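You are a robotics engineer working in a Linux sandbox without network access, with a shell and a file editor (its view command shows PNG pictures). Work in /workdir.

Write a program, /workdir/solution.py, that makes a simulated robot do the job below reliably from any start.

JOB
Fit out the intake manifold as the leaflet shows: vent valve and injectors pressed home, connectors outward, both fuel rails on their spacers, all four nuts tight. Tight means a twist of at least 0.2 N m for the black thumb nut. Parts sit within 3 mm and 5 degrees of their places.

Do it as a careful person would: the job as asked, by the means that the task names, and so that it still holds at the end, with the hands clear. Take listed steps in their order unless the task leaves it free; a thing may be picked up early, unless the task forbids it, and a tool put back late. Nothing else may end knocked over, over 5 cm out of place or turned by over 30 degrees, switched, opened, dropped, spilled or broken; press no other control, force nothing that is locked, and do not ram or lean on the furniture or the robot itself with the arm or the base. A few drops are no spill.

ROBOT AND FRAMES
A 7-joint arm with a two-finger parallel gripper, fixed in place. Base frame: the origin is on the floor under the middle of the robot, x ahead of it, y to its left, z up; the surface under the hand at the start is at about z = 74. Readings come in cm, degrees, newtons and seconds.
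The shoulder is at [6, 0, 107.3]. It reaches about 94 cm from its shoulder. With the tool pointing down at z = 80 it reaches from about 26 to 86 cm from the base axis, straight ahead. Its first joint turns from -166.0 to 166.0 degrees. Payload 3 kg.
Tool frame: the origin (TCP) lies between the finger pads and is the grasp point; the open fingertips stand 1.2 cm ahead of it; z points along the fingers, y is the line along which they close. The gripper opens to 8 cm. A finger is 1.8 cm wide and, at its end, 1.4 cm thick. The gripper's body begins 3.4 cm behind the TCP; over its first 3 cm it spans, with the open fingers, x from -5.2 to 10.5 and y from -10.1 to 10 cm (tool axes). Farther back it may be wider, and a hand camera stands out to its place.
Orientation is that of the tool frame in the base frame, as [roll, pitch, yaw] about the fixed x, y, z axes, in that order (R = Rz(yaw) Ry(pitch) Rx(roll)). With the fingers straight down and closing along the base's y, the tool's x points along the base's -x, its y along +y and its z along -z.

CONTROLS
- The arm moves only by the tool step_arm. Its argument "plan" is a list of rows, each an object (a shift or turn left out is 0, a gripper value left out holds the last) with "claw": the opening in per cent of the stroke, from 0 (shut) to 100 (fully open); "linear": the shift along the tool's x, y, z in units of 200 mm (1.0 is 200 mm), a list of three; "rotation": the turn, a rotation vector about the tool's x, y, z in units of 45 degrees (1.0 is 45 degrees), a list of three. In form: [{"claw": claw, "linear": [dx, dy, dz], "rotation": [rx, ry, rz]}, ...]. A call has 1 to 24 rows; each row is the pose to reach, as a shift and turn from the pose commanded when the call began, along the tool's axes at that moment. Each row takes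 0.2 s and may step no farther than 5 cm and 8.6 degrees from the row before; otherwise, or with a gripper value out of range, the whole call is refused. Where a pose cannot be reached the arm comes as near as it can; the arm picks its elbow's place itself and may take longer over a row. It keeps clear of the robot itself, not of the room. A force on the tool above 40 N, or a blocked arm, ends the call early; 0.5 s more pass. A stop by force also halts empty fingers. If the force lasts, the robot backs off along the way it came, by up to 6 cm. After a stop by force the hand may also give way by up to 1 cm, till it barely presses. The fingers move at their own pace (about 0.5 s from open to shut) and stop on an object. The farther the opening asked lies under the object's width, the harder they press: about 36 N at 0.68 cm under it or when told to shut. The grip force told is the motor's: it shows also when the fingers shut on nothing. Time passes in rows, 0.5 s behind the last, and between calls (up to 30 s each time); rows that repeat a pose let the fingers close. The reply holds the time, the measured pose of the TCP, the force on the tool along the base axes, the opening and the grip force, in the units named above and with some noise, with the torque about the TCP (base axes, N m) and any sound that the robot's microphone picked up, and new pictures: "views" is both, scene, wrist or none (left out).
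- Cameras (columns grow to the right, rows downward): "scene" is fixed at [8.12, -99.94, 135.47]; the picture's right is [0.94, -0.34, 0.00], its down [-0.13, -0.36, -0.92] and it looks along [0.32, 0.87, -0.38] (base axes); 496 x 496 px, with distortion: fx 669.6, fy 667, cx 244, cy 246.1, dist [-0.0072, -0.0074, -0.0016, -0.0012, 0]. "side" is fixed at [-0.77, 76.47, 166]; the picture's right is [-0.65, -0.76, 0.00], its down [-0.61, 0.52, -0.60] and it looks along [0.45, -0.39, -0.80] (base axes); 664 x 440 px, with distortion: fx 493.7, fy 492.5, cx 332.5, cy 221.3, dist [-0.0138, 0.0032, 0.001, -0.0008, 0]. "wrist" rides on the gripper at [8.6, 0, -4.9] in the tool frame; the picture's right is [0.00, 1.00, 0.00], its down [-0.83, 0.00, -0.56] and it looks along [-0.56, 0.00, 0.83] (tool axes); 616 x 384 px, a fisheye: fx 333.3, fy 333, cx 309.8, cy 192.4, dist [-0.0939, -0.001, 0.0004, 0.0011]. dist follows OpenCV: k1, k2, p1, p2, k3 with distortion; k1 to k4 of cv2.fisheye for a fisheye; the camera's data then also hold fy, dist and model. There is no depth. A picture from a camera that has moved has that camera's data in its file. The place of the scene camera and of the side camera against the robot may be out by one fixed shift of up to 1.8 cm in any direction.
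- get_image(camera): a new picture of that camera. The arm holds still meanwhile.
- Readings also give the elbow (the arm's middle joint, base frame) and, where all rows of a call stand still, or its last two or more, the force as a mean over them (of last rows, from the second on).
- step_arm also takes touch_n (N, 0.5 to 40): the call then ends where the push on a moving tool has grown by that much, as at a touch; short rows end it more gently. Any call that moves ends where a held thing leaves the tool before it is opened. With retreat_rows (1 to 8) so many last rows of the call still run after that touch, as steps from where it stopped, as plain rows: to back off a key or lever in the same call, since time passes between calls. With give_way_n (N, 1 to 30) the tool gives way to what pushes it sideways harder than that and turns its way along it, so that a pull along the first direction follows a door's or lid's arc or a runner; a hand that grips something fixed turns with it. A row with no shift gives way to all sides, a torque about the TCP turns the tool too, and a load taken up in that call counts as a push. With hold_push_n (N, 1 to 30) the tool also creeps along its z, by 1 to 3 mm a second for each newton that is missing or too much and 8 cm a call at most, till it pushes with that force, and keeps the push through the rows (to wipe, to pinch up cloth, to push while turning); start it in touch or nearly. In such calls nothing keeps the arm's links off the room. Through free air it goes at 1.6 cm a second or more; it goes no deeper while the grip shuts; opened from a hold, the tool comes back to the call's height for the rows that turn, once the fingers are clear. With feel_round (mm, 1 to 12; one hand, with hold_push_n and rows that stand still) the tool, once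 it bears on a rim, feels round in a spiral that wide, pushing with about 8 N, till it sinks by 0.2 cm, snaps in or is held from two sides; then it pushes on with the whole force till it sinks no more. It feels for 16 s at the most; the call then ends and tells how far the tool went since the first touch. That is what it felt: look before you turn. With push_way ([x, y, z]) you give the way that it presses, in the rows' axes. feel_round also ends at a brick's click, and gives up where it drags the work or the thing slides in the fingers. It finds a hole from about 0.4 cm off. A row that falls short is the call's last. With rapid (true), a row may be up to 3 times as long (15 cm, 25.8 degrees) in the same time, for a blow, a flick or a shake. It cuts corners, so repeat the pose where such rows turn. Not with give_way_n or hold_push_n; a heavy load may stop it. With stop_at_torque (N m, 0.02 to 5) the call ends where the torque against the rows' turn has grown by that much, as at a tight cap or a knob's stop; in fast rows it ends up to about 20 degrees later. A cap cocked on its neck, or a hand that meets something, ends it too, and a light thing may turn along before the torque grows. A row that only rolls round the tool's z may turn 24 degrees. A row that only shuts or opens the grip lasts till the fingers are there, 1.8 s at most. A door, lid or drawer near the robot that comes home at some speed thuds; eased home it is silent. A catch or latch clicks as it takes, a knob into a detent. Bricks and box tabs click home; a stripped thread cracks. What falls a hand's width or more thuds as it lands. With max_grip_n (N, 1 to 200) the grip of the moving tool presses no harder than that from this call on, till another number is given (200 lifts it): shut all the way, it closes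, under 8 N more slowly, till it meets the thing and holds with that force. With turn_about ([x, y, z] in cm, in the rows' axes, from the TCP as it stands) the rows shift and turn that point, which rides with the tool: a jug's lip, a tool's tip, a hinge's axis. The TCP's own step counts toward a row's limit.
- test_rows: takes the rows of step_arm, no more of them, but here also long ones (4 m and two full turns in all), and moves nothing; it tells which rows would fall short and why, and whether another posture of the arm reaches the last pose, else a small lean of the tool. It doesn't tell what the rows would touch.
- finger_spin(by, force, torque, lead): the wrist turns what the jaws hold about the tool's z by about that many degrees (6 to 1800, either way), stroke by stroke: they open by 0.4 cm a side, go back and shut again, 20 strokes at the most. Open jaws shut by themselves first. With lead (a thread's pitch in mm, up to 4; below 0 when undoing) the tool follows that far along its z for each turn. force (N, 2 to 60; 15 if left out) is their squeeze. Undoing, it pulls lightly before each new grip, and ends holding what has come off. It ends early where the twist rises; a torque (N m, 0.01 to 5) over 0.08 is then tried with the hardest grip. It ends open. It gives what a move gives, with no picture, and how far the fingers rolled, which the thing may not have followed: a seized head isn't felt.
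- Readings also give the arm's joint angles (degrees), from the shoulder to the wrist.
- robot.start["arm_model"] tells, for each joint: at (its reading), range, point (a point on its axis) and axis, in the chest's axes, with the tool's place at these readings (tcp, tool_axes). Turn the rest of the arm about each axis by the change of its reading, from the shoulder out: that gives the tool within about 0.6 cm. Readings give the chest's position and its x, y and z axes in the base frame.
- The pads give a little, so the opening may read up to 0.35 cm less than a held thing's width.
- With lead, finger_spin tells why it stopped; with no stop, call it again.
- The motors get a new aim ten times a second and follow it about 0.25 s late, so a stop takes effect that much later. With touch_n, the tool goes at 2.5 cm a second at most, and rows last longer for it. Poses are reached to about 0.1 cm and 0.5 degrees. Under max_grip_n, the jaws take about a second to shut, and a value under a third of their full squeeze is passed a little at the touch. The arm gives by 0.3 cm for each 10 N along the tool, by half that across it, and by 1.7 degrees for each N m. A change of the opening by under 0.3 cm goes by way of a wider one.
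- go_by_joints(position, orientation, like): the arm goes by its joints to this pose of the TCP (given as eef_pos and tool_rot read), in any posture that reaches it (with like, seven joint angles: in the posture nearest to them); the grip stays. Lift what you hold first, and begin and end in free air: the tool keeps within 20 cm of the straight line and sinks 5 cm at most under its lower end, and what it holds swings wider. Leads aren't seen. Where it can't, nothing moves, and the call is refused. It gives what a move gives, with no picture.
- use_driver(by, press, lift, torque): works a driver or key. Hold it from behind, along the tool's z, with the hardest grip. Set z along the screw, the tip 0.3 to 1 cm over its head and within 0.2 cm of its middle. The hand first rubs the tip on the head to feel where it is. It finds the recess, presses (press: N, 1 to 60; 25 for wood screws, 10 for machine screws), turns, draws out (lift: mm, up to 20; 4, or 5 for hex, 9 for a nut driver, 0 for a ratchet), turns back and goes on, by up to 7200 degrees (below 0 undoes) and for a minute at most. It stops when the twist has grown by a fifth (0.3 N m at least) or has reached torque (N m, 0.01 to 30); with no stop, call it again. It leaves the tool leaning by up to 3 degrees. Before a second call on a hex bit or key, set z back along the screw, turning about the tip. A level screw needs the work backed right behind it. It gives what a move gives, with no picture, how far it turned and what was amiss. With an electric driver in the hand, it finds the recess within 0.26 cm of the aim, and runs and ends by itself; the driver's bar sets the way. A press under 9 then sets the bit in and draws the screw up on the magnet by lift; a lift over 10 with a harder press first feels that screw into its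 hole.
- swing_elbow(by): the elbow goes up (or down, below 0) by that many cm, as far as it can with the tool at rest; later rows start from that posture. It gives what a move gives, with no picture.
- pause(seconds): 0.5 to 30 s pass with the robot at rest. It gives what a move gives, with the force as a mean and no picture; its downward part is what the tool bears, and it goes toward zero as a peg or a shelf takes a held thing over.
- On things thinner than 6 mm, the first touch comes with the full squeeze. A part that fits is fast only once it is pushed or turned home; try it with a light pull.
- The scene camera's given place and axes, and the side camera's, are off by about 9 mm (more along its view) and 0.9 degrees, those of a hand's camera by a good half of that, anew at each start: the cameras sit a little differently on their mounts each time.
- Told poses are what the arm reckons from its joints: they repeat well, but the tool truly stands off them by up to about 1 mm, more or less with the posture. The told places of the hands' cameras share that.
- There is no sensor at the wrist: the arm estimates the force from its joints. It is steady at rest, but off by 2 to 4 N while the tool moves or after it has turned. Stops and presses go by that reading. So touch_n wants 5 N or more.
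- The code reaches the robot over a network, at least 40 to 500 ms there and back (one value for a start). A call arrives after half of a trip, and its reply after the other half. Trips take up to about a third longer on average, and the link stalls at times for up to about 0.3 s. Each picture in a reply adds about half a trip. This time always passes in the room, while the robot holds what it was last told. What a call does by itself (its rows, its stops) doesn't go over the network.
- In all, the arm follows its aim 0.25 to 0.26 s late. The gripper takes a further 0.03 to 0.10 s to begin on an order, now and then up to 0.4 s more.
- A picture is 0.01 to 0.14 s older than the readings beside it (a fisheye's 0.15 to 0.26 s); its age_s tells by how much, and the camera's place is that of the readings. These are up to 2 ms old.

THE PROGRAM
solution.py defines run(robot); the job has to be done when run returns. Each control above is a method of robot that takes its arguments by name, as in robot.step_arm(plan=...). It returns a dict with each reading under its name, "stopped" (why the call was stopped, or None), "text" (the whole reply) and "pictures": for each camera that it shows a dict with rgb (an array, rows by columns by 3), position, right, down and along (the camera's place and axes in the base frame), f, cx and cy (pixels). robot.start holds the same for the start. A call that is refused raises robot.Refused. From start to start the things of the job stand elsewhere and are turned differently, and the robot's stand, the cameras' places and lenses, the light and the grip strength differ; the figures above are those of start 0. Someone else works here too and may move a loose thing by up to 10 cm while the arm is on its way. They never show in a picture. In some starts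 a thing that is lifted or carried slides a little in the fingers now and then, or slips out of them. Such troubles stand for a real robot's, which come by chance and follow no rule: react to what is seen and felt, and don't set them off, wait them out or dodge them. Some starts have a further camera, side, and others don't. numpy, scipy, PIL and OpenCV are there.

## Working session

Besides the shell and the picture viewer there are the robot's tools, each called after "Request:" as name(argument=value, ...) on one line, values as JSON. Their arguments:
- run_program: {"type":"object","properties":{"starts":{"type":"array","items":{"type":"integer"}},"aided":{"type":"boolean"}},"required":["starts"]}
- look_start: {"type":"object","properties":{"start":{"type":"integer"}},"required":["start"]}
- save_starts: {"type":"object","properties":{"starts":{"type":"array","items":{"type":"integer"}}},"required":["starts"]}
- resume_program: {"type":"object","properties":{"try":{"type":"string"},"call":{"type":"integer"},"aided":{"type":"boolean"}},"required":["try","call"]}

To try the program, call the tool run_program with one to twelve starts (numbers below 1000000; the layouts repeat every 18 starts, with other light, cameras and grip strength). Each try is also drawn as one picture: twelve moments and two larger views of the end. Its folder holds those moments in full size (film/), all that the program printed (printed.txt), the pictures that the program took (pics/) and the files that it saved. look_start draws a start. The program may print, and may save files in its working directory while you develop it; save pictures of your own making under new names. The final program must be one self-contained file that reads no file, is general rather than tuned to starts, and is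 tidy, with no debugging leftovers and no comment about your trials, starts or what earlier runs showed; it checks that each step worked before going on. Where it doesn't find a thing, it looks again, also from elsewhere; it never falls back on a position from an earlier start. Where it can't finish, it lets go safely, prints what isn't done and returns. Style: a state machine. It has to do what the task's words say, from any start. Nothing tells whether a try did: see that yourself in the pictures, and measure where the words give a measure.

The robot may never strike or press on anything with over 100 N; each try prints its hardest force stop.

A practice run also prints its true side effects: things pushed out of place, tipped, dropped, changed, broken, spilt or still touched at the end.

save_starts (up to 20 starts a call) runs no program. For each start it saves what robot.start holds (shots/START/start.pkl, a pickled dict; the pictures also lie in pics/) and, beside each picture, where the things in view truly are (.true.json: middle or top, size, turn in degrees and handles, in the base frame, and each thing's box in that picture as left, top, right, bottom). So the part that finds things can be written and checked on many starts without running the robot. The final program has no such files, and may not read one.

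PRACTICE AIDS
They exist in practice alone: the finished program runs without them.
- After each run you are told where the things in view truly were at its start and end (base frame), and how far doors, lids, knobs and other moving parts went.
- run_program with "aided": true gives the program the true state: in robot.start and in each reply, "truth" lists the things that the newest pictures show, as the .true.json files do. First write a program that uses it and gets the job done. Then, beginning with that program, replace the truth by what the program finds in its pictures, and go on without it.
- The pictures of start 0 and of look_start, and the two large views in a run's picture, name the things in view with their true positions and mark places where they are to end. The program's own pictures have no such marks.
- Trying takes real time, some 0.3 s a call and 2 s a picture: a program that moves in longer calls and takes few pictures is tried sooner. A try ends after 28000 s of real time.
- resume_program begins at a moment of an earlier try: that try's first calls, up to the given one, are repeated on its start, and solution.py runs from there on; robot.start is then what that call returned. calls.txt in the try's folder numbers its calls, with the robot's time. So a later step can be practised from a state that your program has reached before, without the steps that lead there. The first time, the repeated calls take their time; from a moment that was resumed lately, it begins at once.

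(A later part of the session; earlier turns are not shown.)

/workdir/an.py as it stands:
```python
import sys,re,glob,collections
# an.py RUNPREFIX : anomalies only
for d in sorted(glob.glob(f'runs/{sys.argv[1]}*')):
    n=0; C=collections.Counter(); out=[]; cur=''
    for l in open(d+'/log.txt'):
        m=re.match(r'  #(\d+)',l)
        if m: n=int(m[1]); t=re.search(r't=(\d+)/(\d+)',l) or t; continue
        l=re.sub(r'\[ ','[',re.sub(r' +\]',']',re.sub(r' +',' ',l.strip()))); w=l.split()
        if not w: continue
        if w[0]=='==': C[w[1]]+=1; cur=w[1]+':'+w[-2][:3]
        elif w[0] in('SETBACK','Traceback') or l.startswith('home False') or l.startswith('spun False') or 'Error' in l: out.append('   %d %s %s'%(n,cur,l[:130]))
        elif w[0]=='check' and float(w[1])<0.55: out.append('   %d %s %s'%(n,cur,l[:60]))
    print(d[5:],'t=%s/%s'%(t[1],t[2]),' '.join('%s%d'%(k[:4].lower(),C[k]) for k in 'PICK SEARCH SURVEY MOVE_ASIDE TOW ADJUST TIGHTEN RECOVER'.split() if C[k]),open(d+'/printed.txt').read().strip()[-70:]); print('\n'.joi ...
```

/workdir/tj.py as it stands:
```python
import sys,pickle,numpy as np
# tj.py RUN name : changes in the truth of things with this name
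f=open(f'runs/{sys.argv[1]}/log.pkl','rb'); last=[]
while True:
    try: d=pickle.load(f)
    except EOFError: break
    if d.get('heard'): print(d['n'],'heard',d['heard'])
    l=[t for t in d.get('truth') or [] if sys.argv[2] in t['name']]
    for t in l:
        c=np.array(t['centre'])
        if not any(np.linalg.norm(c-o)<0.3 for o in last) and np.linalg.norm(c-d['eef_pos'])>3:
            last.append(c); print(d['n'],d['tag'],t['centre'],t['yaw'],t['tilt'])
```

Request:
run_program(starts=[193,194,195,196,197,198,199,201,202,203,204,205], aided=true)

```text
start 193: the program ran to its end; ended at 2891 s after 756 calls; force stops 0; side effects: none; picture: runs/038_start193/film.png
truly, at the start (base frame, cm): rail spacer middle [67.2, -23.2, 75.5], turned -89.0 degrees; rail spacer middle [40.7, -48.1, 75.5], turned -178.0 degrees; rail spacer middle [46.6, -27.6, 75.5], turned 177.0 degrees; rail spacer middle [50.6, -32.9, 76.3], turned -143.0 degrees; fuel rail middle [72.2, 16.8, 75.2], turned -90.0 degrees; fuel rail middle [72.3, -35.8, 75.2], turned -91.0 degrees; fuel injector middle [36.4, 3.0, 74.9], turned -178.0 degrees; fuel injector middle [32.6, 14.2, 74.9], turned 1.0 degrees; fuel injector middle [66.2, 11.4, 74.9], turned 63.0 degrees; fuel injector middle [34.0, 29.1, 74.9], turned 12.0 degrees; fuel injector middle [62.0, 30.1, 74.9], turned -21.0 degrees; fuel injector middle [66.9, 4.1, 74.9], turned -11.0 degrees; fuel injector middle [80.3, 21.2, 74.9], turned 7.0 degrees; fuel injector middle [63.9, 18.3, 74.9], turned 70.0 degrees; black thumb nut middle [36.2, -16.7, 74.8], turned -17.0 degrees; black thumb nut middle [64.1, -33.8, 74.8], turned -50.0 degrees
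truly, at the end (base frame, cm): rail spacer middle [58.8, -17.1, 84.5], turned -99.0 degrees; rail spacer middle [43.2, 5.2, 84.5], turned -104.0 degrees; rail spacer middle [43.2, -17.1, 84.5], turned -169.0 degrees; rail spacer middle [58.8, 5.2, 84.5], turned -106.0 degrees; fuel rail middle [60.1, -6.0, 85.6], turned 90.0 degrees; fuel rail middle [41.9, -6.0, 85.6], turned -90.0 degrees; fuel injector middle [62.0, -11.6, 82.3], turned 91.0 degrees; fuel injector middle [40.0, -11.6, 82.3], turned -90.0 degrees; fuel injector middle [62.0, -22.8, 82.3], turned 90.0 degrees; fuel injector middle [62.0, -0.4, 82.3], turned 90.0 degrees; fuel injector middle [62.0, 10.8, 82.3], turned 91.0 degrees; fuel injector middle [40.0, -0.4, 82.3], turned -90.0 degrees; fuel injector middle [40.0, -22.8, 82.3], turned -90.0 degrees; fuel injector middle [40.0, 10.8, 82.3], turned -92.0 degrees; black thumb nut middle [43.2, -17.2, 87.6], turned 74.0 degrees; black thumb nut middle [58.8, -17.2, 87.6], turned -39.0 degrees
The manifold is fitted out.

start 194: the program ran to its end; ended at 2403 s after 689 calls; force stops 0; side effects: none; picture: runs/038_start194/film.png
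truly, at the start (base frame, cm): rail spacer middle [73.0, 22.4, 75.5], turned -172.0 degrees; rail spacer middle [53.5, -3.6, 75.5], turned -98.0 degrees; rail spacer middle [65.2, 4.2, 75.5], turned 68.0 degrees; rail spacer middle [67.3, 8.0, 75.5], turned -139.0 degrees; fuel rail middle [47.9, 55.3, 75.2], turned -49.0 degrees; fuel rail middle [83.8, 19.9, 75.2], turned -47.0 degrees; fuel injector middle [31.6, 17.3, 74.9], turned 160.0 degrees; fuel injector middle [10.3, 34.0, 74.9], turned -167.0 degrees; fuel injector middle [14.2, 49.0, 74.9], turned -111.0 degrees; fuel injector middle [17.8, 30.0, 74.9], turned 62.0 degrees; fuel injector middle [35.8, 42.7, 76.8], turned 173.0 degrees; fuel injector middle [27.8, 57.6, 74.9], turned 128.0 degrees; fuel injector middle [24.6, 25.9, 74.9], turned 141.0 degrees; fuel injector middle [39.6, 50.3, 74.9], turned 32.0 degrees; black thumb nut middle [84.6, 9.8, 74.8], turned 167.0 degrees; black thumb nut middle [76.3, 18.0, 74.8], turned 50.0 degrees
truly, at the end (base frame, cm): rail spacer middle [48.6, 34.7, 84.5], turned -166.0 degrees; rail spacer middle [37.5, 23.6, 84.5], turned -12.0 degrees; rail spacer middle [53.3, 7.8, 84.5], turned 87.0 degrees; rail spacer middle [64.3, 18.8, 84.5], turned -114.0 degrees; fuel rail middle [57.4, 27.6, 85.6], turned 135.0 degrees; fuel rail middle [44.5, 14.8, 85.6], turned -45.0 degrees; fuel injector middle [70.6, 17.2, 82.3], turned 135.0 degrees; fuel injector middle [54.7, 33.0, 82.3], turned 137.0 degrees; fuel injector middle [47.1, 9.5, 82.3], turned -45.0 degrees; fuel injector middle [55.0, 1.6, 82.3], turned -45.0 degrees; fuel injector middle [62.7, 25.1, 82.3], turned 135.0 degrees; fuel injector middle [39.2, 17.4, 82.3], turned -45.0 degrees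; fuel injector middle [46.9, 40.9, 82.3], turned 135.0 degrees; fuel injector middle [31.3, 25.3, 82.3], turned -45.0 degrees; black thumb nut middle [64.3, 18.8, 87.6], turned 142.0 degrees; black thumb nut middle [37.5, 23.6, 87.6], turned 73.0 degrees
The manifold is fitted out.

start 195: the program ran to its end; ended at 2350 s after 655 calls; force stops 0; side effects: none; picture: runs/038_start195/film.png
truly, at the start (base frame, cm): rail spacer middle [36.3, -33.1, 75.5], turned -39.0 degrees; rail spacer middle [50.0, -47.7, 76.3], turned -170.0 degrees; rail spacer middle [35.7, -59.3, 75.5], turned 97.0 degrees; rail spacer middle [33.0, -41.1, 75.5], turned -36.0 degrees; fuel rail middle [73.9, -0.8, 75.2], turned -89.0 degrees; fuel rail middle [72.7, -48.5, 75.2], turned 94.0 degrees; fuel injector middle [35.2, -4.8, 74.9], turned 166.0 degrees; fuel injector middle [45.2, 21.9, 74.9], turned -8.0 degrees; fuel injector middle [54.6, 21.6, 74.9], turned -97.0 degrees; fuel injector middle [32.3, 6.3, 74.9], turned 20.0 degrees; fuel injector middle [34.5, -14.9, 74.9], turned -57.0 degrees; fuel injector middle [65.4, 1.9, 74.9], turned 77.0 degrees; fuel injector middle [65.6, -4.6, 74.9], turned -40.0 degrees; fuel injector middle [66.0, 11.1, 74.9], turned -122.0 degrees; black thumb nut middle [63.5, -58.8, 74.8], turned -11.0 degrees; black thumb nut middle [64.5, -48.3, 74.8], turned -108.0 degrees
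truly, at the end (base frame, cm): rail spacer middle [43.3, -32.2, 84.5], turned -6.0 degrees; rail spacer middle [58.7, -9.8, 84.5], turned -135.0 degrees; rail spacer middle [43.2, -9.8, 84.5], turned 151.0 degrees; rail spacer middle [58.7, -32.2, 84.5], turned -11.0 degrees; fuel rail middle [41.9, -21.0, 85.6], turned -90.0 degrees; fuel rail middle [60.1, -21.0, 85.6], turned 90.0 degrees; fuel injector middle [62.0, -4.2, 82.3], turned 90.0 degrees; fuel injector middle [62.0, -26.6, 82.3], turned 90.0 degrees; fuel injector middle [40.0, -15.4, 82.3], turned -90.0 degrees; fuel injector middle [62.0, -15.4, 82.3], turned 92.0 degrees; fuel injector middle [40.0, -26.6, 82.3], turned -90.0 degrees; fuel injector middle [62.0, -37.8, 82.3], turned 90.0 degrees; fuel injector middle [40.0, -4.2, 82.3], turned -90.0 degrees; fuel injector middle [40.0, -37.8, 82.3], turned -90.0 degrees; black thumb nut middle [58.8, -9.8, 87.6], turned 10.0 degrees; black thumb nut middle [58.8, -32.2, 87.6], turned -126.0 degrees
The manifold is fitted out.

start 196: the program ran to its end; ended at 2394 s after 680 calls; force stops 0; side effects: none; picture: runs/038_start196/film.png
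truly, at the start (base frame, cm): rail spacer middle [77.8, -2.1, 76.3], turned 103.0 degrees; rail spacer middle [81.7, -24.5, 75.5], turned -42.0 degrees; rail spacer middle [67.4, -10.8, 75.5], turned -52.0 degrees; rail spacer middle [89.2, -6.1, 75.5], turned -146.0 degrees; fuel rail middle [50.3, 59.5, 75.2], turned 137.0 degrees; fuel rail middle [87.6, 17.5, 75.2], turned -49.0 degrees; fuel injector middle [38.6, 17.7, 74.9], turned -90.0 degrees; fuel injector middle [50.0, 53.5, 74.9], turned 118.0 degrees; fuel injector middle [32.1, 27.8, 74.9], turned -37.0 degrees; fuel injector middle [30.6, 22.6, 74.9], turned -168.0 degrees; fuel injector middle [26.7, 28.7, 75.7], turned 140.0 degrees; fuel injector middle [31.3, 56.1, 74.9], turned 156.0 degrees; fuel injector middle [18.1, 43.1, 74.9], turned -45.0 degrees; fuel injector middle [57.3, 42.9, 74.9], turned -137.0 degrees; black thumb nut middle [59.4, 0.1, 74.8], turned 60.0 degrees; black thumb nut middle [47.1, 7.7, 74.8], turned -69.0 degrees
truly, at the end (base frame, cm): rail spacer middle [71.4, 18.9, 84.5], turned 131.0 degrees; rail spacer middle [44.5, 23.6, 84.5], turned 1.0 degrees; rail spacer middle [60.4, 7.8, 84.5], turned -29.0 degrees; rail spacer middle [55.6, 34.6, 84.5], turned -107.0 degrees; fuel rail middle [64.4, 27.6, 85.6], turned 135.0 degrees; fuel rail middle [51.6, 14.8, 85.6], turned -45.0 degrees; fuel injector middle [77.6, 17.2, 82.3], turned 135.0 degrees; fuel injector middle [61.8, 33.0, 82.3], turned 135.0 degrees; fuel injector middle [54.1, 9.5, 82.3], turned -45.0 degrees; fuel injector middle [38.3, 25.3, 82.3], turned -45.0 degrees; fuel injector middle [69.7, 25.1, 82.3], turned 135.0 degrees; fuel injector middle [46.2, 17.4, 82.3], turned -45.0 degrees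; fuel injector middle [53.9, 40.9, 82.3], turned 135.0 degrees; fuel injector middle [62.0, 1.6, 82.3], turned -45.0 degrees; black thumb nut middle [44.6, 23.6, 87.6], turned -8.0 degrees; black thumb nut middle [60.4, 7.8, 87.6], turned -88.0 degrees
The manifold is fitted out.

start 197: the program ran to its end; ended at 2434 s after 707 calls; force stops 3, the hardest at 43 N; side effects: none; picture: runs/038_start197/film.png
truly, at the start (base frame, cm): rail spacer middle [65.5, -22.1, 75.5], turned 162.0 degrees; rail spacer middle [65.6, 0.8, 75.5], turned 77.0 degrees; rail spacer middle [33.7, -25.5, 75.5], turned 180.0 degrees; rail spacer middle [65.6, -26.9, 75.5], turned -105.0 degrees; fuel rail middle [72.2, 26.8, 75.2], turned -90.0 degrees; fuel rail middle [71.5, -17.0, 75.2], turned -91.0 degrees; fuel injector middle [58.8, 27.1, 74.9], turned 84.0 degrees; fuel injector middle [32.7, 13.2, 75.5], turned -172.0 degrees; fuel injector middle [32.4, 32.0, 74.9], turned 71.0 degrees; fuel injector middle [63.8, 49.3, 74.9], turned 39.0 degrees; fuel injector middle [52.9, 42.8, 74.9], turned 112.0 degrees; fuel injector middle [83.2, 32.7, 74.9], turned -48.0 degrees; fuel injector middle [62.9, 37.2, 74.9], turned 1.0 degrees; fuel injector middle [65.3, 26.7, 74.9], turned -2.0 degrees; black thumb nut middle [64.3, -31.6, 74.8], turned 29.0 degrees; black thumb nut middle [60.5, -37.9, 74.8], turned -113.0 degrees
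truly, at the end (base frame, cm): rail spacer middle [43.1, -7.2, 84.5], turned 176.0 degrees; rail spacer middle [58.8, -7.2, 84.5], turned 77.0 degrees; rail spacer middle [43.2, 15.1, 84.5], turned -105.0 degrees; rail spacer middle [58.8, 15.2, 84.5], turned -67.0 degrees; fuel rail middle [41.9, 4.0, 85.6], turned -90.0 degrees; fuel rail middle [60.1, 4.0, 85.6], turned 90.0 degrees; fuel injector middle [40.0, -12.8, 82.3], turned -90.0 degrees; fuel injector middle [40.0, -1.6, 82.3], turned -89.0 degrees; fuel injector middle [62.0, 9.6, 82.3], turned 90.0 degrees; fuel injector middle [40.0, 20.8, 82.3], turned -89.0 degrees; fuel injector middle [62.0, -1.6, 82.3], turned 90.0 degrees; fuel injector middle [62.0, 20.8, 82.3], turned 90.0 degrees; fuel injector middle [40.0, 9.6, 82.3], turned -90.0 degrees; fuel injector middle [62.0, -12.8, 82.3], turned 90.0 degrees; black thumb nut middle [58.8, -7.2, 87.6], turned 26.0 degrees; black thumb nut middle [43.2, -7.2, 87.6], turned -114.0 degrees
The manifold is fitted out.

start 198: the program ran to its end; ended at 2326 s after 677 calls; force stops 0; side effects: none; picture: runs/038_start198/film.png
truly, at the start (base frame, cm): rail spacer middle [53.7, 1.7, 75.5], turned 69.0 degrees; rail spacer middle [65.6, -3.4, 75.5], turned -90.0 degrees; rail spacer middle [32.5, -15.7, 75.5], turned -60.0 degrees; rail spacer middle [61.0, -0.4, 75.5], turned -83.0 degrees; fuel rail middle [72.8, 47.8, 75.2], turned -88.0 degrees; fuel rail middle [73.2, 0.5, 75.2], turned -92.0 degrees; fuel injector middle [33.2, 40.2, 74.9], turned -81.0 degrees; fuel injector middle [34.0, 56.7, 74.9], turned 0.0 degrees; fuel injector middle [35.3, 45.8, 74.9], turned 102.0 degrees; fuel injector middle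 [56.9, 69.8, 74.9], turned -165.0 degrees; fuel injector middle [33.5, 28.7, 74.9], turned 109.0 degrees; fuel injector middle [64.2, 50.1, 74.9], turned 67.0 degrees; fuel injector middle [46.8, 69.3, 74.9], turned 120.0 degrees; fuel injector middle [69.5, 23.9, 74.9], turned 46.0 degrees; black thumb nut middle [55.4, -6.2, 75.6], turned 177.0 degrees; black thumb nut middle [58.8, -25.4, 74.8], turned 117.0 degrees
truly, at the end (base frame, cm): rail spacer middle [58.8, 12.8, 84.5], turned 103.0 degrees; rail spacer middle [58.8, 35.2, 84.5], turned -52.0 degrees; rail spacer middle [43.1, 35.2, 84.5], turned 28.0 degrees; rail spacer middle [43.2, 12.8, 84.5], turned -62.0 degrees; fuel rail middle [41.9, 24.0, 85.6], turned -90.0 degrees; fuel rail middle [60.0, 24.0, 85.6], turned 90.0 degrees; fuel injector middle [62.0, 7.2, 82.3], turned 89.0 degrees; fuel injector middle [62.0, 29.6, 82.3], turned 89.0 degrees; fuel injector middle [40.0, 18.4, 82.3], turned -90.0 degrees; fuel injector middle [40.0, 40.8, 82.3], turned -91.0 degrees; fuel injector middle [62.0, 18.4, 82.3], turned 93.0 degrees; fuel injector middle [40.0, 29.6, 82.3], turned -90.0 degrees; fuel injector middle [40.0, 7.2, 82.3], turned -90.0 degrees; fuel injector middle [62.0, 40.8, 82.3], turned 91.0 degrees; black thumb nut middle [58.8, 35.2, 87.6], turned -145.0 degrees; black thumb nut middle [50.7, 11.5, 83.8], turned 154.0 degrees
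Not done: 1 x nut

start 199: the program ran to its end; ended at 2716 s after 715 calls; force stops 0; side effects: none; picture: runs/038_start199/film.png
truly, at the start (base frame, cm): rail spacer middle [64.3, 4.5, 75.5], turned 89.0 degrees; rail spacer middle [68.8, 24.7, 74.8], turned -127.0 degrees; rail spacer middle [70.3, 18.3, 75.5], turned 167.0 degrees; rail spacer middle [49.8, 6.7, 75.5], turned -60.0 degrees; fuel rail middle [39.1, 70.0, 75.2], turned -45.0 degrees; fuel rail middle [74.1, 35.0, 75.2], turned -45.0 degrees; fuel injector middle [18.2, 39.1, 74.9], turned 15.0 degrees; fuel injector middle [32.0, 61.5, 76.9], turned 32.0 degrees; fuel injector middle [4.1, 71.6, 74.9], turned 2.0 degrees; fuel injector middle [21.1, 76.8, 74.9], turned 7.0 degrees; fuel injector middle [13.1, 67.4, 74.9], turned 131.0 degrees; fuel injector middle [28.7, 72.4, 74.9], turned 134.0 degrees; fuel injector middle [8.8, 46.8, 74.9], turned -53.0 degrees; fuel injector middle [41.4, 78.9, 74.9], turned -91.0 degrees; black thumb nut middle [26.3, 28.6, 74.8], turned -56.0 degrees; black thumb nut middle [42.8, 10.5, 74.8], turned -11.0 degrees
truly, at the end (base frame, cm): rail spacer middle [26.9, 41.3, 84.5], turned 156.0 degrees; rail spacer middle [37.9, 52.3, 84.5], turned 27.0 degrees; rail spacer middle [53.8, 36.5, 84.5], turned 160.0 degrees; rail spacer middle [42.7, 25.4, 84.5], turned -21.0 degrees; fuel rail middle [33.8, 32.5, 85.6], turned -45.0 degrees; fuel rail middle [46.7, 45.3, 85.6], turned 135.0 degrees; fuel injector middle [36.2, 58.5, 82.3], turned 135.0 degrees; fuel injector middle [36.5, 27.1, 82.3], turned -45.0 degrees; fuel injector middle [28.6, 35.0, 82.3], turned -45.0 degrees; fuel injector middle [44.4, 19.2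, 82.3], turned -45.0 degrees; fuel injector middle [20.7, 43.0, 82.3], turned -45.0 degrees; fuel injector middle [44.1, 50.6, 82.3], turned 135.0 degrees; fuel injector middle [60.0, 34.8, 82.3], turned 135.0 degrees; fuel injector middle [52.1, 42.7, 82.3], turned 135.0 degrees; black thumb nut middle [26.9, 41.3, 87.6], turned -120.0 degrees; black thumb nut middle [42.7, 25.5, 87.6], turned -10.0 degrees
The manifold is fitted out.

start 201: the program ran to its end; ended at 2502 s after 748 calls; force stops 0; side effects: none; picture: runs/038_start201/film.png
truly, at the start (base frame, cm): rail spacer middle [3.1, -43.0, 75.5], turned 143.0 degrees; rail spacer middle [-11.7, -65.0, 75.5], turned 65.0 degrees; rail spacer middle [2.3, -81.5, 75.5], turned 135.0 degrees; rail spacer middle [-10.1, -55.9, 75.5], turned 87.0 degrees; fuel rail middle [55.8, -46.2, 75.2], turned -135.0 degrees; fuel rail middle [24.3, -78.0, 75.2], turned -136.0 degrees; fuel injector middle [39.8, -7.6, 74.9], turned 77.0 degrees; fuel injector middle [56.3, -15.0, 74.9], turned 150.0 degrees; fuel injector middle [42.7, -49.8, 74.9], turned -49.0 degrees; fuel injector middle [59.2, -22.9, 74.9], turned 120.0 degrees; fuel injector middle [46.0, -12.4, 74.9], turned 13.0 degrees; fuel injector middle [52.2, -39.4, 74.9], turned 154.0 degrees; fuel injector middle [68.4, -45.4, 74.9], turned -29.0 degrees; fuel injector middle [58.9, -34.4, 74.9], turned -172.0 degrees; black thumb nut middle [18.5, -74.3, 74.8], turned 100.0 degrees; black thumb nut middle [27.1, -67.4, 74.8], turned -56.0 degrees
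truly, at the end (base frame, cm): rail spacer middle [11.3, -49.8, 84.5], turned 168.0 degrees; rail spacer middle [22.3, -60.8, 84.5], turned 98.0 degrees; rail spacer middle [38.1, -45.0, 84.5], turned 179.0 degrees; rail spacer middle [27.2, -33.9, 84.5], turned 131.0 degrees; fuel rail middle [18.4, -40.9, 85.6], turned -135.0 degrees; fuel rail middle [31.2, -53.7, 85.6], turned 45.0 degrees; fuel injector middle [13.0, -43.5, 82.3], turned -134.0 degrees; fuel injector middle [20.9, -35.6, 82.3], turned -135.0 degrees; fuel injector middle [28.6, -59.1, 82.3], turned 45.0 degrees; fuel injector middle [5.1, -51.4, 82.3], turned -134.0 degrees; fuel injector middle [44.4, -43.3, 82.3], turned 45.0 degrees; fuel injector middle [20.7, -67.0, 82.3], turned 45.0 degrees; fuel injector middle [28.8, -27.7, 82.3], turned -135.0 degrees; fuel injector middle [36.5, -51.2, 82.3], turned 45.0 degrees; black thumb nut middle [22.4, -60.8, 87.6], turned 67.0 degrees; black thumb nut middle [11.3, -49.8, 87.6], turned -114.0 degrees
The manifold is fitted out.

start 202: the program ran to its end; ended at 2317 s after 674 calls; force stops 0; side effects: none; picture: runs/038_start202/film.png
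truly, at the start (base frame, cm): rail spacer middle [53.7, 5.0, 75.5], turned -109.0 degrees; rail spacer middle [69.4, 8.9, 76.3], turned 165.0 degrees; rail spacer middle [38.8, 14.3, 75.5], turned -3.0 degrees; rail spacer middle [73.4, 28.3, 75.5], turned 92.0 degrees; fuel rail middle [41.5, 60.2, 75.2], turned 132.0 degrees; fuel rail middle [80.0, 29.9, 75.2], turned -44.0 degrees; fuel injector middle [32.6, 25.0, 74.9], turned 57.0 degrees; fuel injector middle [14.7, 60.1, 74.9], turned 29.0 degrees; fuel injector middle [25.4, 44.0, 74.9], turned 96.0 degrees; fuel injector middle [22.1, 31.2, 74.9], turned 41.0 degrees; fuel injector middle [36.7, 57.6, 74.9], turned -177.0 degrees; fuel injector middle [54.4, 58.5, 74.9], turned -53.0 degrees; fuel injector middle [15.2, 40.1, 74.9], turned -20.0 degrees; fuel injector middle [42.5, 73.9, 74.9], turned 100.0 degrees; black thumb nut middle [76.4, 24.0, 74.8], turned 143.0 degrees; black thumb nut middle [43.8, 10.3, 74.8], turned 60.0 degrees
truly, at the end (base frame, cm): rail spacer middle [49.8, 18.4, 84.5], turned -92.0 degrees; rail spacer middle [45.0, 45.2, 84.5], turned -156.0 degrees; rail spacer middle [33.9, 34.3, 84.5], turned 24.0 degrees; rail spacer middle [60.9, 29.4, 84.5], turned 97.0 degrees; fuel rail middle [53.8, 38.2, 85.6], turned 135.0 degrees; fuel rail middle [40.9, 25.4, 85.6], turned -45.0 degrees; fuel injector middle [51.4, 12.2, 82.3], turned -45.0 degrees; fuel injector middle [51.2, 43.6, 82.3], turned 135.0 degrees; fuel injector middle [35.6, 28.0, 82.3], turned -45.0 degrees; fuel injector middle [27.7, 35.9, 82.3], turned -45.0 degrees; fuel injector middle [43.3, 51.5, 82.3], turned 137.0 degrees; fuel injector middle [43.5, 20.1, 82.3], turned -45.0 degrees;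 fuel injector middle [67.0, 27.8, 82.3], turned 135.0 degrees; fuel injector middle [59.1, 35.7, 82.3], turned 135.0 degrees; black thumb nut middle [60.8, 29.4, 87.6], turned 130.0 degrees; black thumb nut middle [49.8, 18.4, 87.6], turned 42.0 degrees
The manifold is fitted out.

start 203: the program ran to its end; ended at 2379 s after 697 calls; force stops 0; side effects: none; picture: runs/038_start203/film.png
truly, at the start (base frame, cm): rail spacer middle [62.7, -7.1, 75.5], turned 149.0 degrees; rail spacer middle [48.8, 4.7, 75.5], turned -146.0 degrees; rail spacer middle [70.9, -7.0, 75.5], turned -72.0 degrees; rail spacer middle [66.5, 10.8, 74.8], turned -134.0 degrees; fuel rail middle [43.0, 68.3, 75.2], turned -44.0 degrees; fuel rail middle [76.4, 28.9, 75.2], turned -45.0 degrees; fuel injector middle [35.7, 22.8, 74.9], turned -146.0 degrees; fuel injector middle [18.3, 57.1, 74.9], turned -30.0 degrees; fuel injector middle [16.2, 54.5, 74.9], turned -131.0 degrees; fuel injector middle [37.6, 57.8, 74.9], turned 32.0 degrees; fuel injector middle [30.9, 65.4, 74.9], turned 142.0 degrees; fuel injector middle [18.2, 36.6, 74.9], turned 37.0 degrees; fuel injector middle [42.7, 55.8, 74.9], turned 62.0 degrees; fuel injector middle [10.5, 48.4, 74.9], turned -75.0 degrees; black thumb nut middle [74.8, 6.8, 75.6], turned -163.0 degrees; black thumb nut middle [39.8, 14.8, 74.8], turned 24.0 degrees
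truly, at the end (base frame, cm): rail spacer middle [64.3, 25.8, 84.5], turned 162.0 degrees; rail spacer middle [53.4, 14.8, 84.5], turned -126.0 degrees; rail spacer middle [37.5, 30.7, 84.5], turned -14.0 degrees; rail spacer middle [48.5, 41.7, 84.5], turned 23.0 degrees; fuel rail middle [57.3, 34.7, 85.6], turned 135.0 degrees; fuel rail middle [44.5, 21.9, 85.6], turned -45.0 degrees; fuel injector middle [62.7, 32.1, 82.3], turned 135.0 degrees; fuel injector middle [39.2, 24.4, 82.3], turned -45.0 degrees; fuel injector middle [47.1, 16.5, 82.3], turned -44.0 degrees; fuel injector middle [31.3, 32.4, 82.3], turned -46.0 degrees; fuel injector middle [55.0, 8.6, 82.3], turned -45.0 degrees; fuel injector middle [54.8, 40.0, 82.3], turned 135.0 degrees; fuel injector middle [70.6, 24.2, 82.3], turned 135.0 degrees; fuel injector middle [46.9, 47.9, 82.3], turned 135.0 degrees; black thumb nut middle [48.5, 41.7, 87.6], turned -148.0 degrees; black thumb nut middle [53.3, 14.9, 87.6], turned 0.0 degrees
The manifold is fitted out.

start 204: the program ran to its end; ended at 2833 s after 738 calls; force stops 0; side effects: none; picture: runs/038_start204/film.png
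truly, at the start (base frame, cm): rail spacer middle [55.5, 5.9, 75.5], turned 46.0 degrees; rail spacer middle [55.2, -21.3, 75.5], turned -106.0 degrees; rail spacer middle [55.1, 10.7, 75.5], turned -74.0 degrees; rail spacer middle [42.7, -10.7, 76.3], turned 109.0 degrees; fuel rail middle [63.3, 36.9, 75.2], turned -91.0 degrees; fuel rail middle [60.9, -7.9, 75.2], turned -89.0 degrees; fuel injector middle [26.2, 27.3, 74.9], turned -174.0 degrees; fuel injector middle [24.2, 47.7, 74.9], turned 65.0 degrees; fuel injector middle [20.4, 28.6, 74.9], turned 67.0 degrees; fuel injector middle [32.8, 36.8, 75.5], turned -106.0 degrees; fuel injector middle [46.5, 57.4, 74.9], turned -143.0 degrees; fuel injector middle [57.1, 19.5, 74.9], turned 162.0 degrees; fuel injector middle [54.9, 56.3, 74.9], turned -73.0 degrees; fuel injector middle [48.6, 40.1, 76.8], turned -174.0 degrees; black thumb nut middle [23.2, -6.3, 74.8], turned -52.0 degrees; black thumb nut middle [22.0, -16.8, 74.8], turned -64.0 degrees
truly, at the end (base frame, cm): rail spacer middle [48.8, 2.8, 84.5], turned 23.0 degrees; rail spacer middle [33.3, 25.1, 84.5], turned -37.0 degrees; rail spacer middle [33.2, 2.8, 84.5], turned -4.0 degrees; rail spacer middle [48.8, 25.2, 84.5], turned -180.0 degrees; fuel rail middle [32.0, 14.0, 85.6], turned -90.0 degrees; fuel rail middle [50.0, 14.0, 85.6], turned 90.0 degrees; fuel injector middle [30.0, 8.4, 82.3], turned -91.0 degrees; fuel injector middle [30.0, 19.6, 82.3], turned -90.0 degrees; fuel injector middle [52.0, 19.6, 82.3], turned 90.0 degrees; fuel injector middle [52.0, 8.4, 82.3], turned 90.0 degrees; fuel injector middle [52.0, 30.8, 82.3], turned 91.0 degrees; fuel injector middle [30.0, -2.8, 82.3], turned -89.0 degrees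; fuel injector middle [30.0, 30.8, 82.3], turned -91.0 degrees; fuel injector middle [52.0, -2.8, 82.3], turned 90.0 degrees; black thumb nut middle [33.2, 2.8, 87.6], turned 9.0 degrees; black thumb nut middle [33.2, 25.2, 87.6], turned 8.0 degrees
The manifold is fitted out.

start 205: the program ran to its end; ended at 2741 s after 767 calls; force stops 0; side effects: none; picture: runs/038_start205/film.png
truly, at the start (base frame, cm): rail spacer middle [76.5, 45.4, 75.5], turned 50.0 degrees; rail spacer middle [57.8, 30.5, 76.3], turned 118.0 degrees; rail spacer middle [49.0, 61.5, 75.5], turned -169.0 degrees; rail spacer middle [53.0, 5.9, 75.5], turned -142.0 degrees; fuel rail middle [29.2, 77.2, 75.2], turned -56.0 degrees; fuel rail middle [65.6, 40.9, 75.2], turned -45.0 degrees; fuel injector middle [-5.0, 68.7, 74.9], turned -32.0 degrees; fuel injector middle [6.4, 74.9, 74.9], turned 137.0 degrees; fuel injector middle [9.9, 47.1, 74.9], turned -179.0 degrees; fuel injector middle [12.1, 43.8, 74.9], turned 157.0 degrees; fuel injector middle [18.0, 36.4, 74.9], turned -21.0 degrees; fuel injector middle [0.5, 52.4, 74.9], turned 134.0 degrees; fuel injector middle [22.1, 76.8, 75.7], turned -46.0 degrees; fuel injector middle [22.7, 66.8, 75.5], turned -20.0 degrees; black thumb nut middle [61.5, 24.8, 75.6], turned 149.0 degrees; black thumb nut middle [47.0, 6.1, 74.8], turned -176.0 degrees
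truly, at the end (base frame, cm): rail spacer middle [35.6, 32.6, 84.5], turned 47.0 degrees; rail spacer middle [46.6, 43.5, 84.5], turned 146.0 degrees; rail spacer middle [30.9, 59.4, 84.5], turned -152.0 degrees; rail spacer middle [19.8, 48.4, 84.5], turned -147.0 degrees; fuel rail middle [26.8, 39.5, 85.6], turned -45.0 degrees; fuel rail middle [39.7, 52.3, 85.6], turned 135.0 degrees; fuel injector middle [37.1, 57.7, 82.3], turned 135.0 degrees; fuel injector middle [29.2, 65.6, 82.3], turned 135.0 degrees; fuel injector middle [21.5, 42.1, 82.3], turned -45.0 degrees; fuel injector middle [29.4, 34.2, 82.3], turned -45.0 degrees; fuel injector middle [37.3, 26.3, 82.3], turned -43.0 degrees; fuel injector middle [52.9, 41.9, 82.3], turned 135.0 degrees; fuel injector middle [45.0, 49.8, 82.3], turned 135.0 degrees; fuel injector middle [13.6, 50.0, 82.3], turned -45.0 degrees; black thumb nut middle [46.7, 43.6, 87.6], turned 152.0 degrees; black thumb nut middle [19.8, 48.3, 87.6], turned -135.0 degrees
The manifold is fitted out.
```

```bash
cd /workdir; python3 an.py 038 | grep -v "spun False [0-9.]* None" | cut -c1-330 | head -70; python3 dr.py 038 | cut -c1-170
```

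```text
038_start193 t=2891/3695 pick26 sear7 surv1 move3 adju1 tigh8 reco4 The manifold is fitted out.
   283 PICK:inj SETBACK the injector slipped out
   337 FIT:spa SETBACK the spacer slipped out
   447 FIT:rai SETBACK the fuel rail slipped out
   640 FIT:nut SETBACK the nut slipped out
038_start194 t=2403/3258 pick25 sear6 surv1 move4 adju1 tigh8 reco2 The manifold is fitted out.
   57 RIGHT:inj SETBACK the injector slipped out
   463 FIT:nut SETBACK the nut slipped out
038_start195 t=2350/3251 pick21 sear2 surv1 move2 adju1 tigh8 The manifold is fitted out.
038_start196 t=2394/3255 pick23 sear4 surv1 move4 adju1 tigh8 The manifold is fitted out.
038_start197 t=2434/3276 pick25 sear6 surv1 move5 tigh8 reco2 The manifold is fitted out.
   96 FIT:inj SETBACK stopped in row 3: the force on the tool passed its limit at 43 N (the readings are from after the stop); the commanded pos
   240 PICK:inj SETBACK the fingers did not get hold of the injector
038_start198 t=2326/3128 pick26 sear8 surv4 move6 tigh3 reco5 Not done: 1 x nut
   161 RIGHT:inj SETBACK the injector is about to roll out of the fingers
   304 PICK:inj SETBACK the injector slipped out
   481 FIT:nut SETBACK stopped in row 3: the arm was blocked (arm near the robot's body); the commanded pose is now the measured one
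   500 FIT:nut SETBACK the nut has shifted in the fingers
   620 FIT:nut SETBACK the nut slipped out
   646 CHECK:nut check 0.07 [0.01 -0.02 -0.06] [0.1 0. 0.] at [-11.2 -7.8 13.
038_start199 t=2716/3394 pick23 sear4 surv1 move4 adju1 tigh8 The manifold is fitted out.
   358 FIT:spa home False [0.04 0.01 4.1]
   364 FIT:spa home False [0. -0.05 4.13]
   370 FIT:spa home False [-0.03 0.09 4.16]
038_start201 t=2502/3390 pick24 sear5 surv1 move4 adju1 tigh8 reco1 The manifold is fitted out.
   365 FIT:spa SETBACK the spacer slipped out
038_start202 t=2316/3105 pick24 sear5 surv1 move4 adju1 tigh8 reco1 The manifold is fitted out.
   306 PICK:inj SETBACK the fingers did not get hold of the injector
038_start203 t=2379/3208 pick23 sear4 surv1 move3 tigh8 reco1 The manifold is fitted out.
   103 PICK:inj SETBACK the injector slipped out
   333 FIT:spa home False [-0.17 0.35 3.92]
   340 FIT:spa home False [0.17 0.32 3.97]
   347 FIT:spa home False [-0.3 0.24 3.91]
038_start204 t=2833/3559 pick22 sear3 surv1 move3 adju2 tigh9 reco1 The manifold is fitted out.
   515 TIGHTEN:nut SETBACK out of reach, approached as far as the arm can
038_start205 t=2741/3527 pick28 sear9 surv1 move4 tigh8 reco5 The manifold is fitted out.
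   20 PICK:inj SETBACK the fingers did not get hold of the injector
   280 PICK:inj SETBACK the injector slipped out
   368 FIT:spa SETBACK the spacer slipped out
   390 FIT:spa home False [-0.26 0.28 3.77]
   397 FIT:spa home False [-0.36 0.12 3.84]
   467 FIT:rai SETBACK the fuel rail slipped out
   554 FIT:nut SETBACK the nut slipped out
   559 CHECK:nut check 0.05 [0.07 0.02 0.06] [-0. 0.2 -0.] at [11.2 7.8 13.7]
038_start193 283 PICK injector g21 from [-37.4  12.4   1.5] stop [-37.3  14.    4.1] -> (array([-37.1,  13.3,   0.9]), 90)
038_start193 337 FIT spacer g24 from [22.5 -4.3  5.2] stop [20.3  0.2 12.9] -> (array([22.9, -4. ,  1.5]), 0)
038_start193 447 FIT fuel rail g23 from [-22.9  20.    4.6] stop [-21.7  18.1  15.2] -> ?
038_start193 640 FIT nut g22 from [-1.2 18.   9.3] stop [-11.1  16.1  15.8] -> ?
038_start194 57 RIGHT injector g38 from [-21.9 -14.6   4.3] stop [-21.8  -4.5  12.1] -> (array([-30.3, -17.4,   0.8]), 90)
038_start194 463 FIT nut g37 from [  7.6 -16.5   4.7] stop [ 10.  -11.5  17.1] -> (array([31.8, 15.9,  3.8]), 0)
038_start198 304 PICK injector g24 from [41.4  5.5  1.4] stop [41.3  5.5  4.4] -> (array([41.6,  6.3,  3.8]), 90)
038_start198 620 FIT nut g25 from [49.3  7.9  4.9] stop [ 2.8 -0.  17.2] -> (array([12.5, -0.3,  9.7]), 0)
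038_start201 365 FIT spacer g28 from [ 30.6 -18.5   5.3] stop [11.   5.6 18.3] -> (array([12., -1., 10.]), 81)
038_start203 103 PICK injector g32 from [-40.4  12.9   1.4] stop [-40.4  12.9   4.4] -> (array([-38.9,  12. ,   0.8]), 90)
038_start205 280 PICK injector g36 from [-40.1   1.3   1.4] stop [-41.1   2.4   3.9] -> (array([-40.7,   2.5,   0.8]), 90)
038_start205 368 FIT spacer g38 from [ 42.2 -14.4   5.4] stop [-0.2 -0.  14.9] -> (array([ 8.7, -3. , 10. ]), 90)
038_start205 467 FIT fuel rail g39 from [26.4 18.2  4.6] stop [21.8 18.1 14.7] -> ?
038_start205 554 FIT nut g38 from [11.3  0.  14. ] stop [11.2  7.8 18.6] -> ?
```

```bash
cd /workdir && python3 ls.py 038_start198 | tail -6 | cut -c1-900;  python3 tj.py 038_start198 nut | tail -12 | cut -c1-200
```

```text
473 nut .70[9.7 -16.7 .8] t0 c1.9 p-9 >c0.2 | SETBACK stopped in row 3: the arm was blocked (arm near the robot's body); the commanded pose is now the measured one MOVE_ASIDE SEARCH
492 nut .87[30.2 4.4 1.6] t0 c0.0 p0 >c0.0 H.69/51 | SETBACK the nut has shifted in the fingers MOVE_ASIDE SEARCH
511 nut .72[36. 24. .8] t0 c0.0 p0 >c0.0 H.91/-0 [-.02 -.03 .96] TIGHTEN | spun False 1050.0 None [.02 -.05 -.08] | spun False 900.0 None [-.02 .02 -.26] | spun True 467.0 the twist at the wrist rose to the torque asked for [.03 .01 .07] C.65 [-.03 .06 -.21] [-.3 .2 .1]
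544 nut .72[38.1 14.8 .8] t0 c0.0 p0 >c0.0 H.92/-0 [-.02 -.09 .79] TIGHTEN | spun False 1000.0 None [. -.02 -.36] | spun False 900.0 None [.02 . -.3] | spun True 452.0 the twist at the wrist rose to the torque asked for [.01 -.05 -.07] C.79 [.02 -.08 -.18] [.1 .2 -.]
578 nut .75[42.2 21.8 .8] t0 c0.0 p0 >c0.0 H.91/-0 [.01 .01 .76] TIGHTEN | spun False 1030.0 None [.04 -.02 -.08] | spun False 900.0 None [.05 -. -.12] | spun True 309.0 the twist at the wrist rose to the torque asked for [-.01 -.01 -.05] C.73 [-.01 .03 -.21] [. -.5 .] y-145.0/-90
613 nut .68[49.3 7.8 .8] t0 c0.0 p0 >c0.0 | SETBACK the nut slipped out SEARCH SURVEY C.07 [.01 -.02 -.06] [.1 . .] SURVEY C.07 [-.02 .02 -.19] [.1 . -.] SURVEY LEAVE
64 heard snap
90 heard snap
117 heard snap
143 heard snap
190 heard snap
231 heard snap
274 heard snap
328 heard snap
507 MOVE_ASIDE [72.8, -18.2, 74.8] -173.0 0
591 FIT [58.8, 35.2, 88.2] -120.0 0
610 TIGHTEN [58.8, 35.2, 87.6] -145.0 0
620 FIT [50.7, 11.5, 83.8] 154.0 0
```

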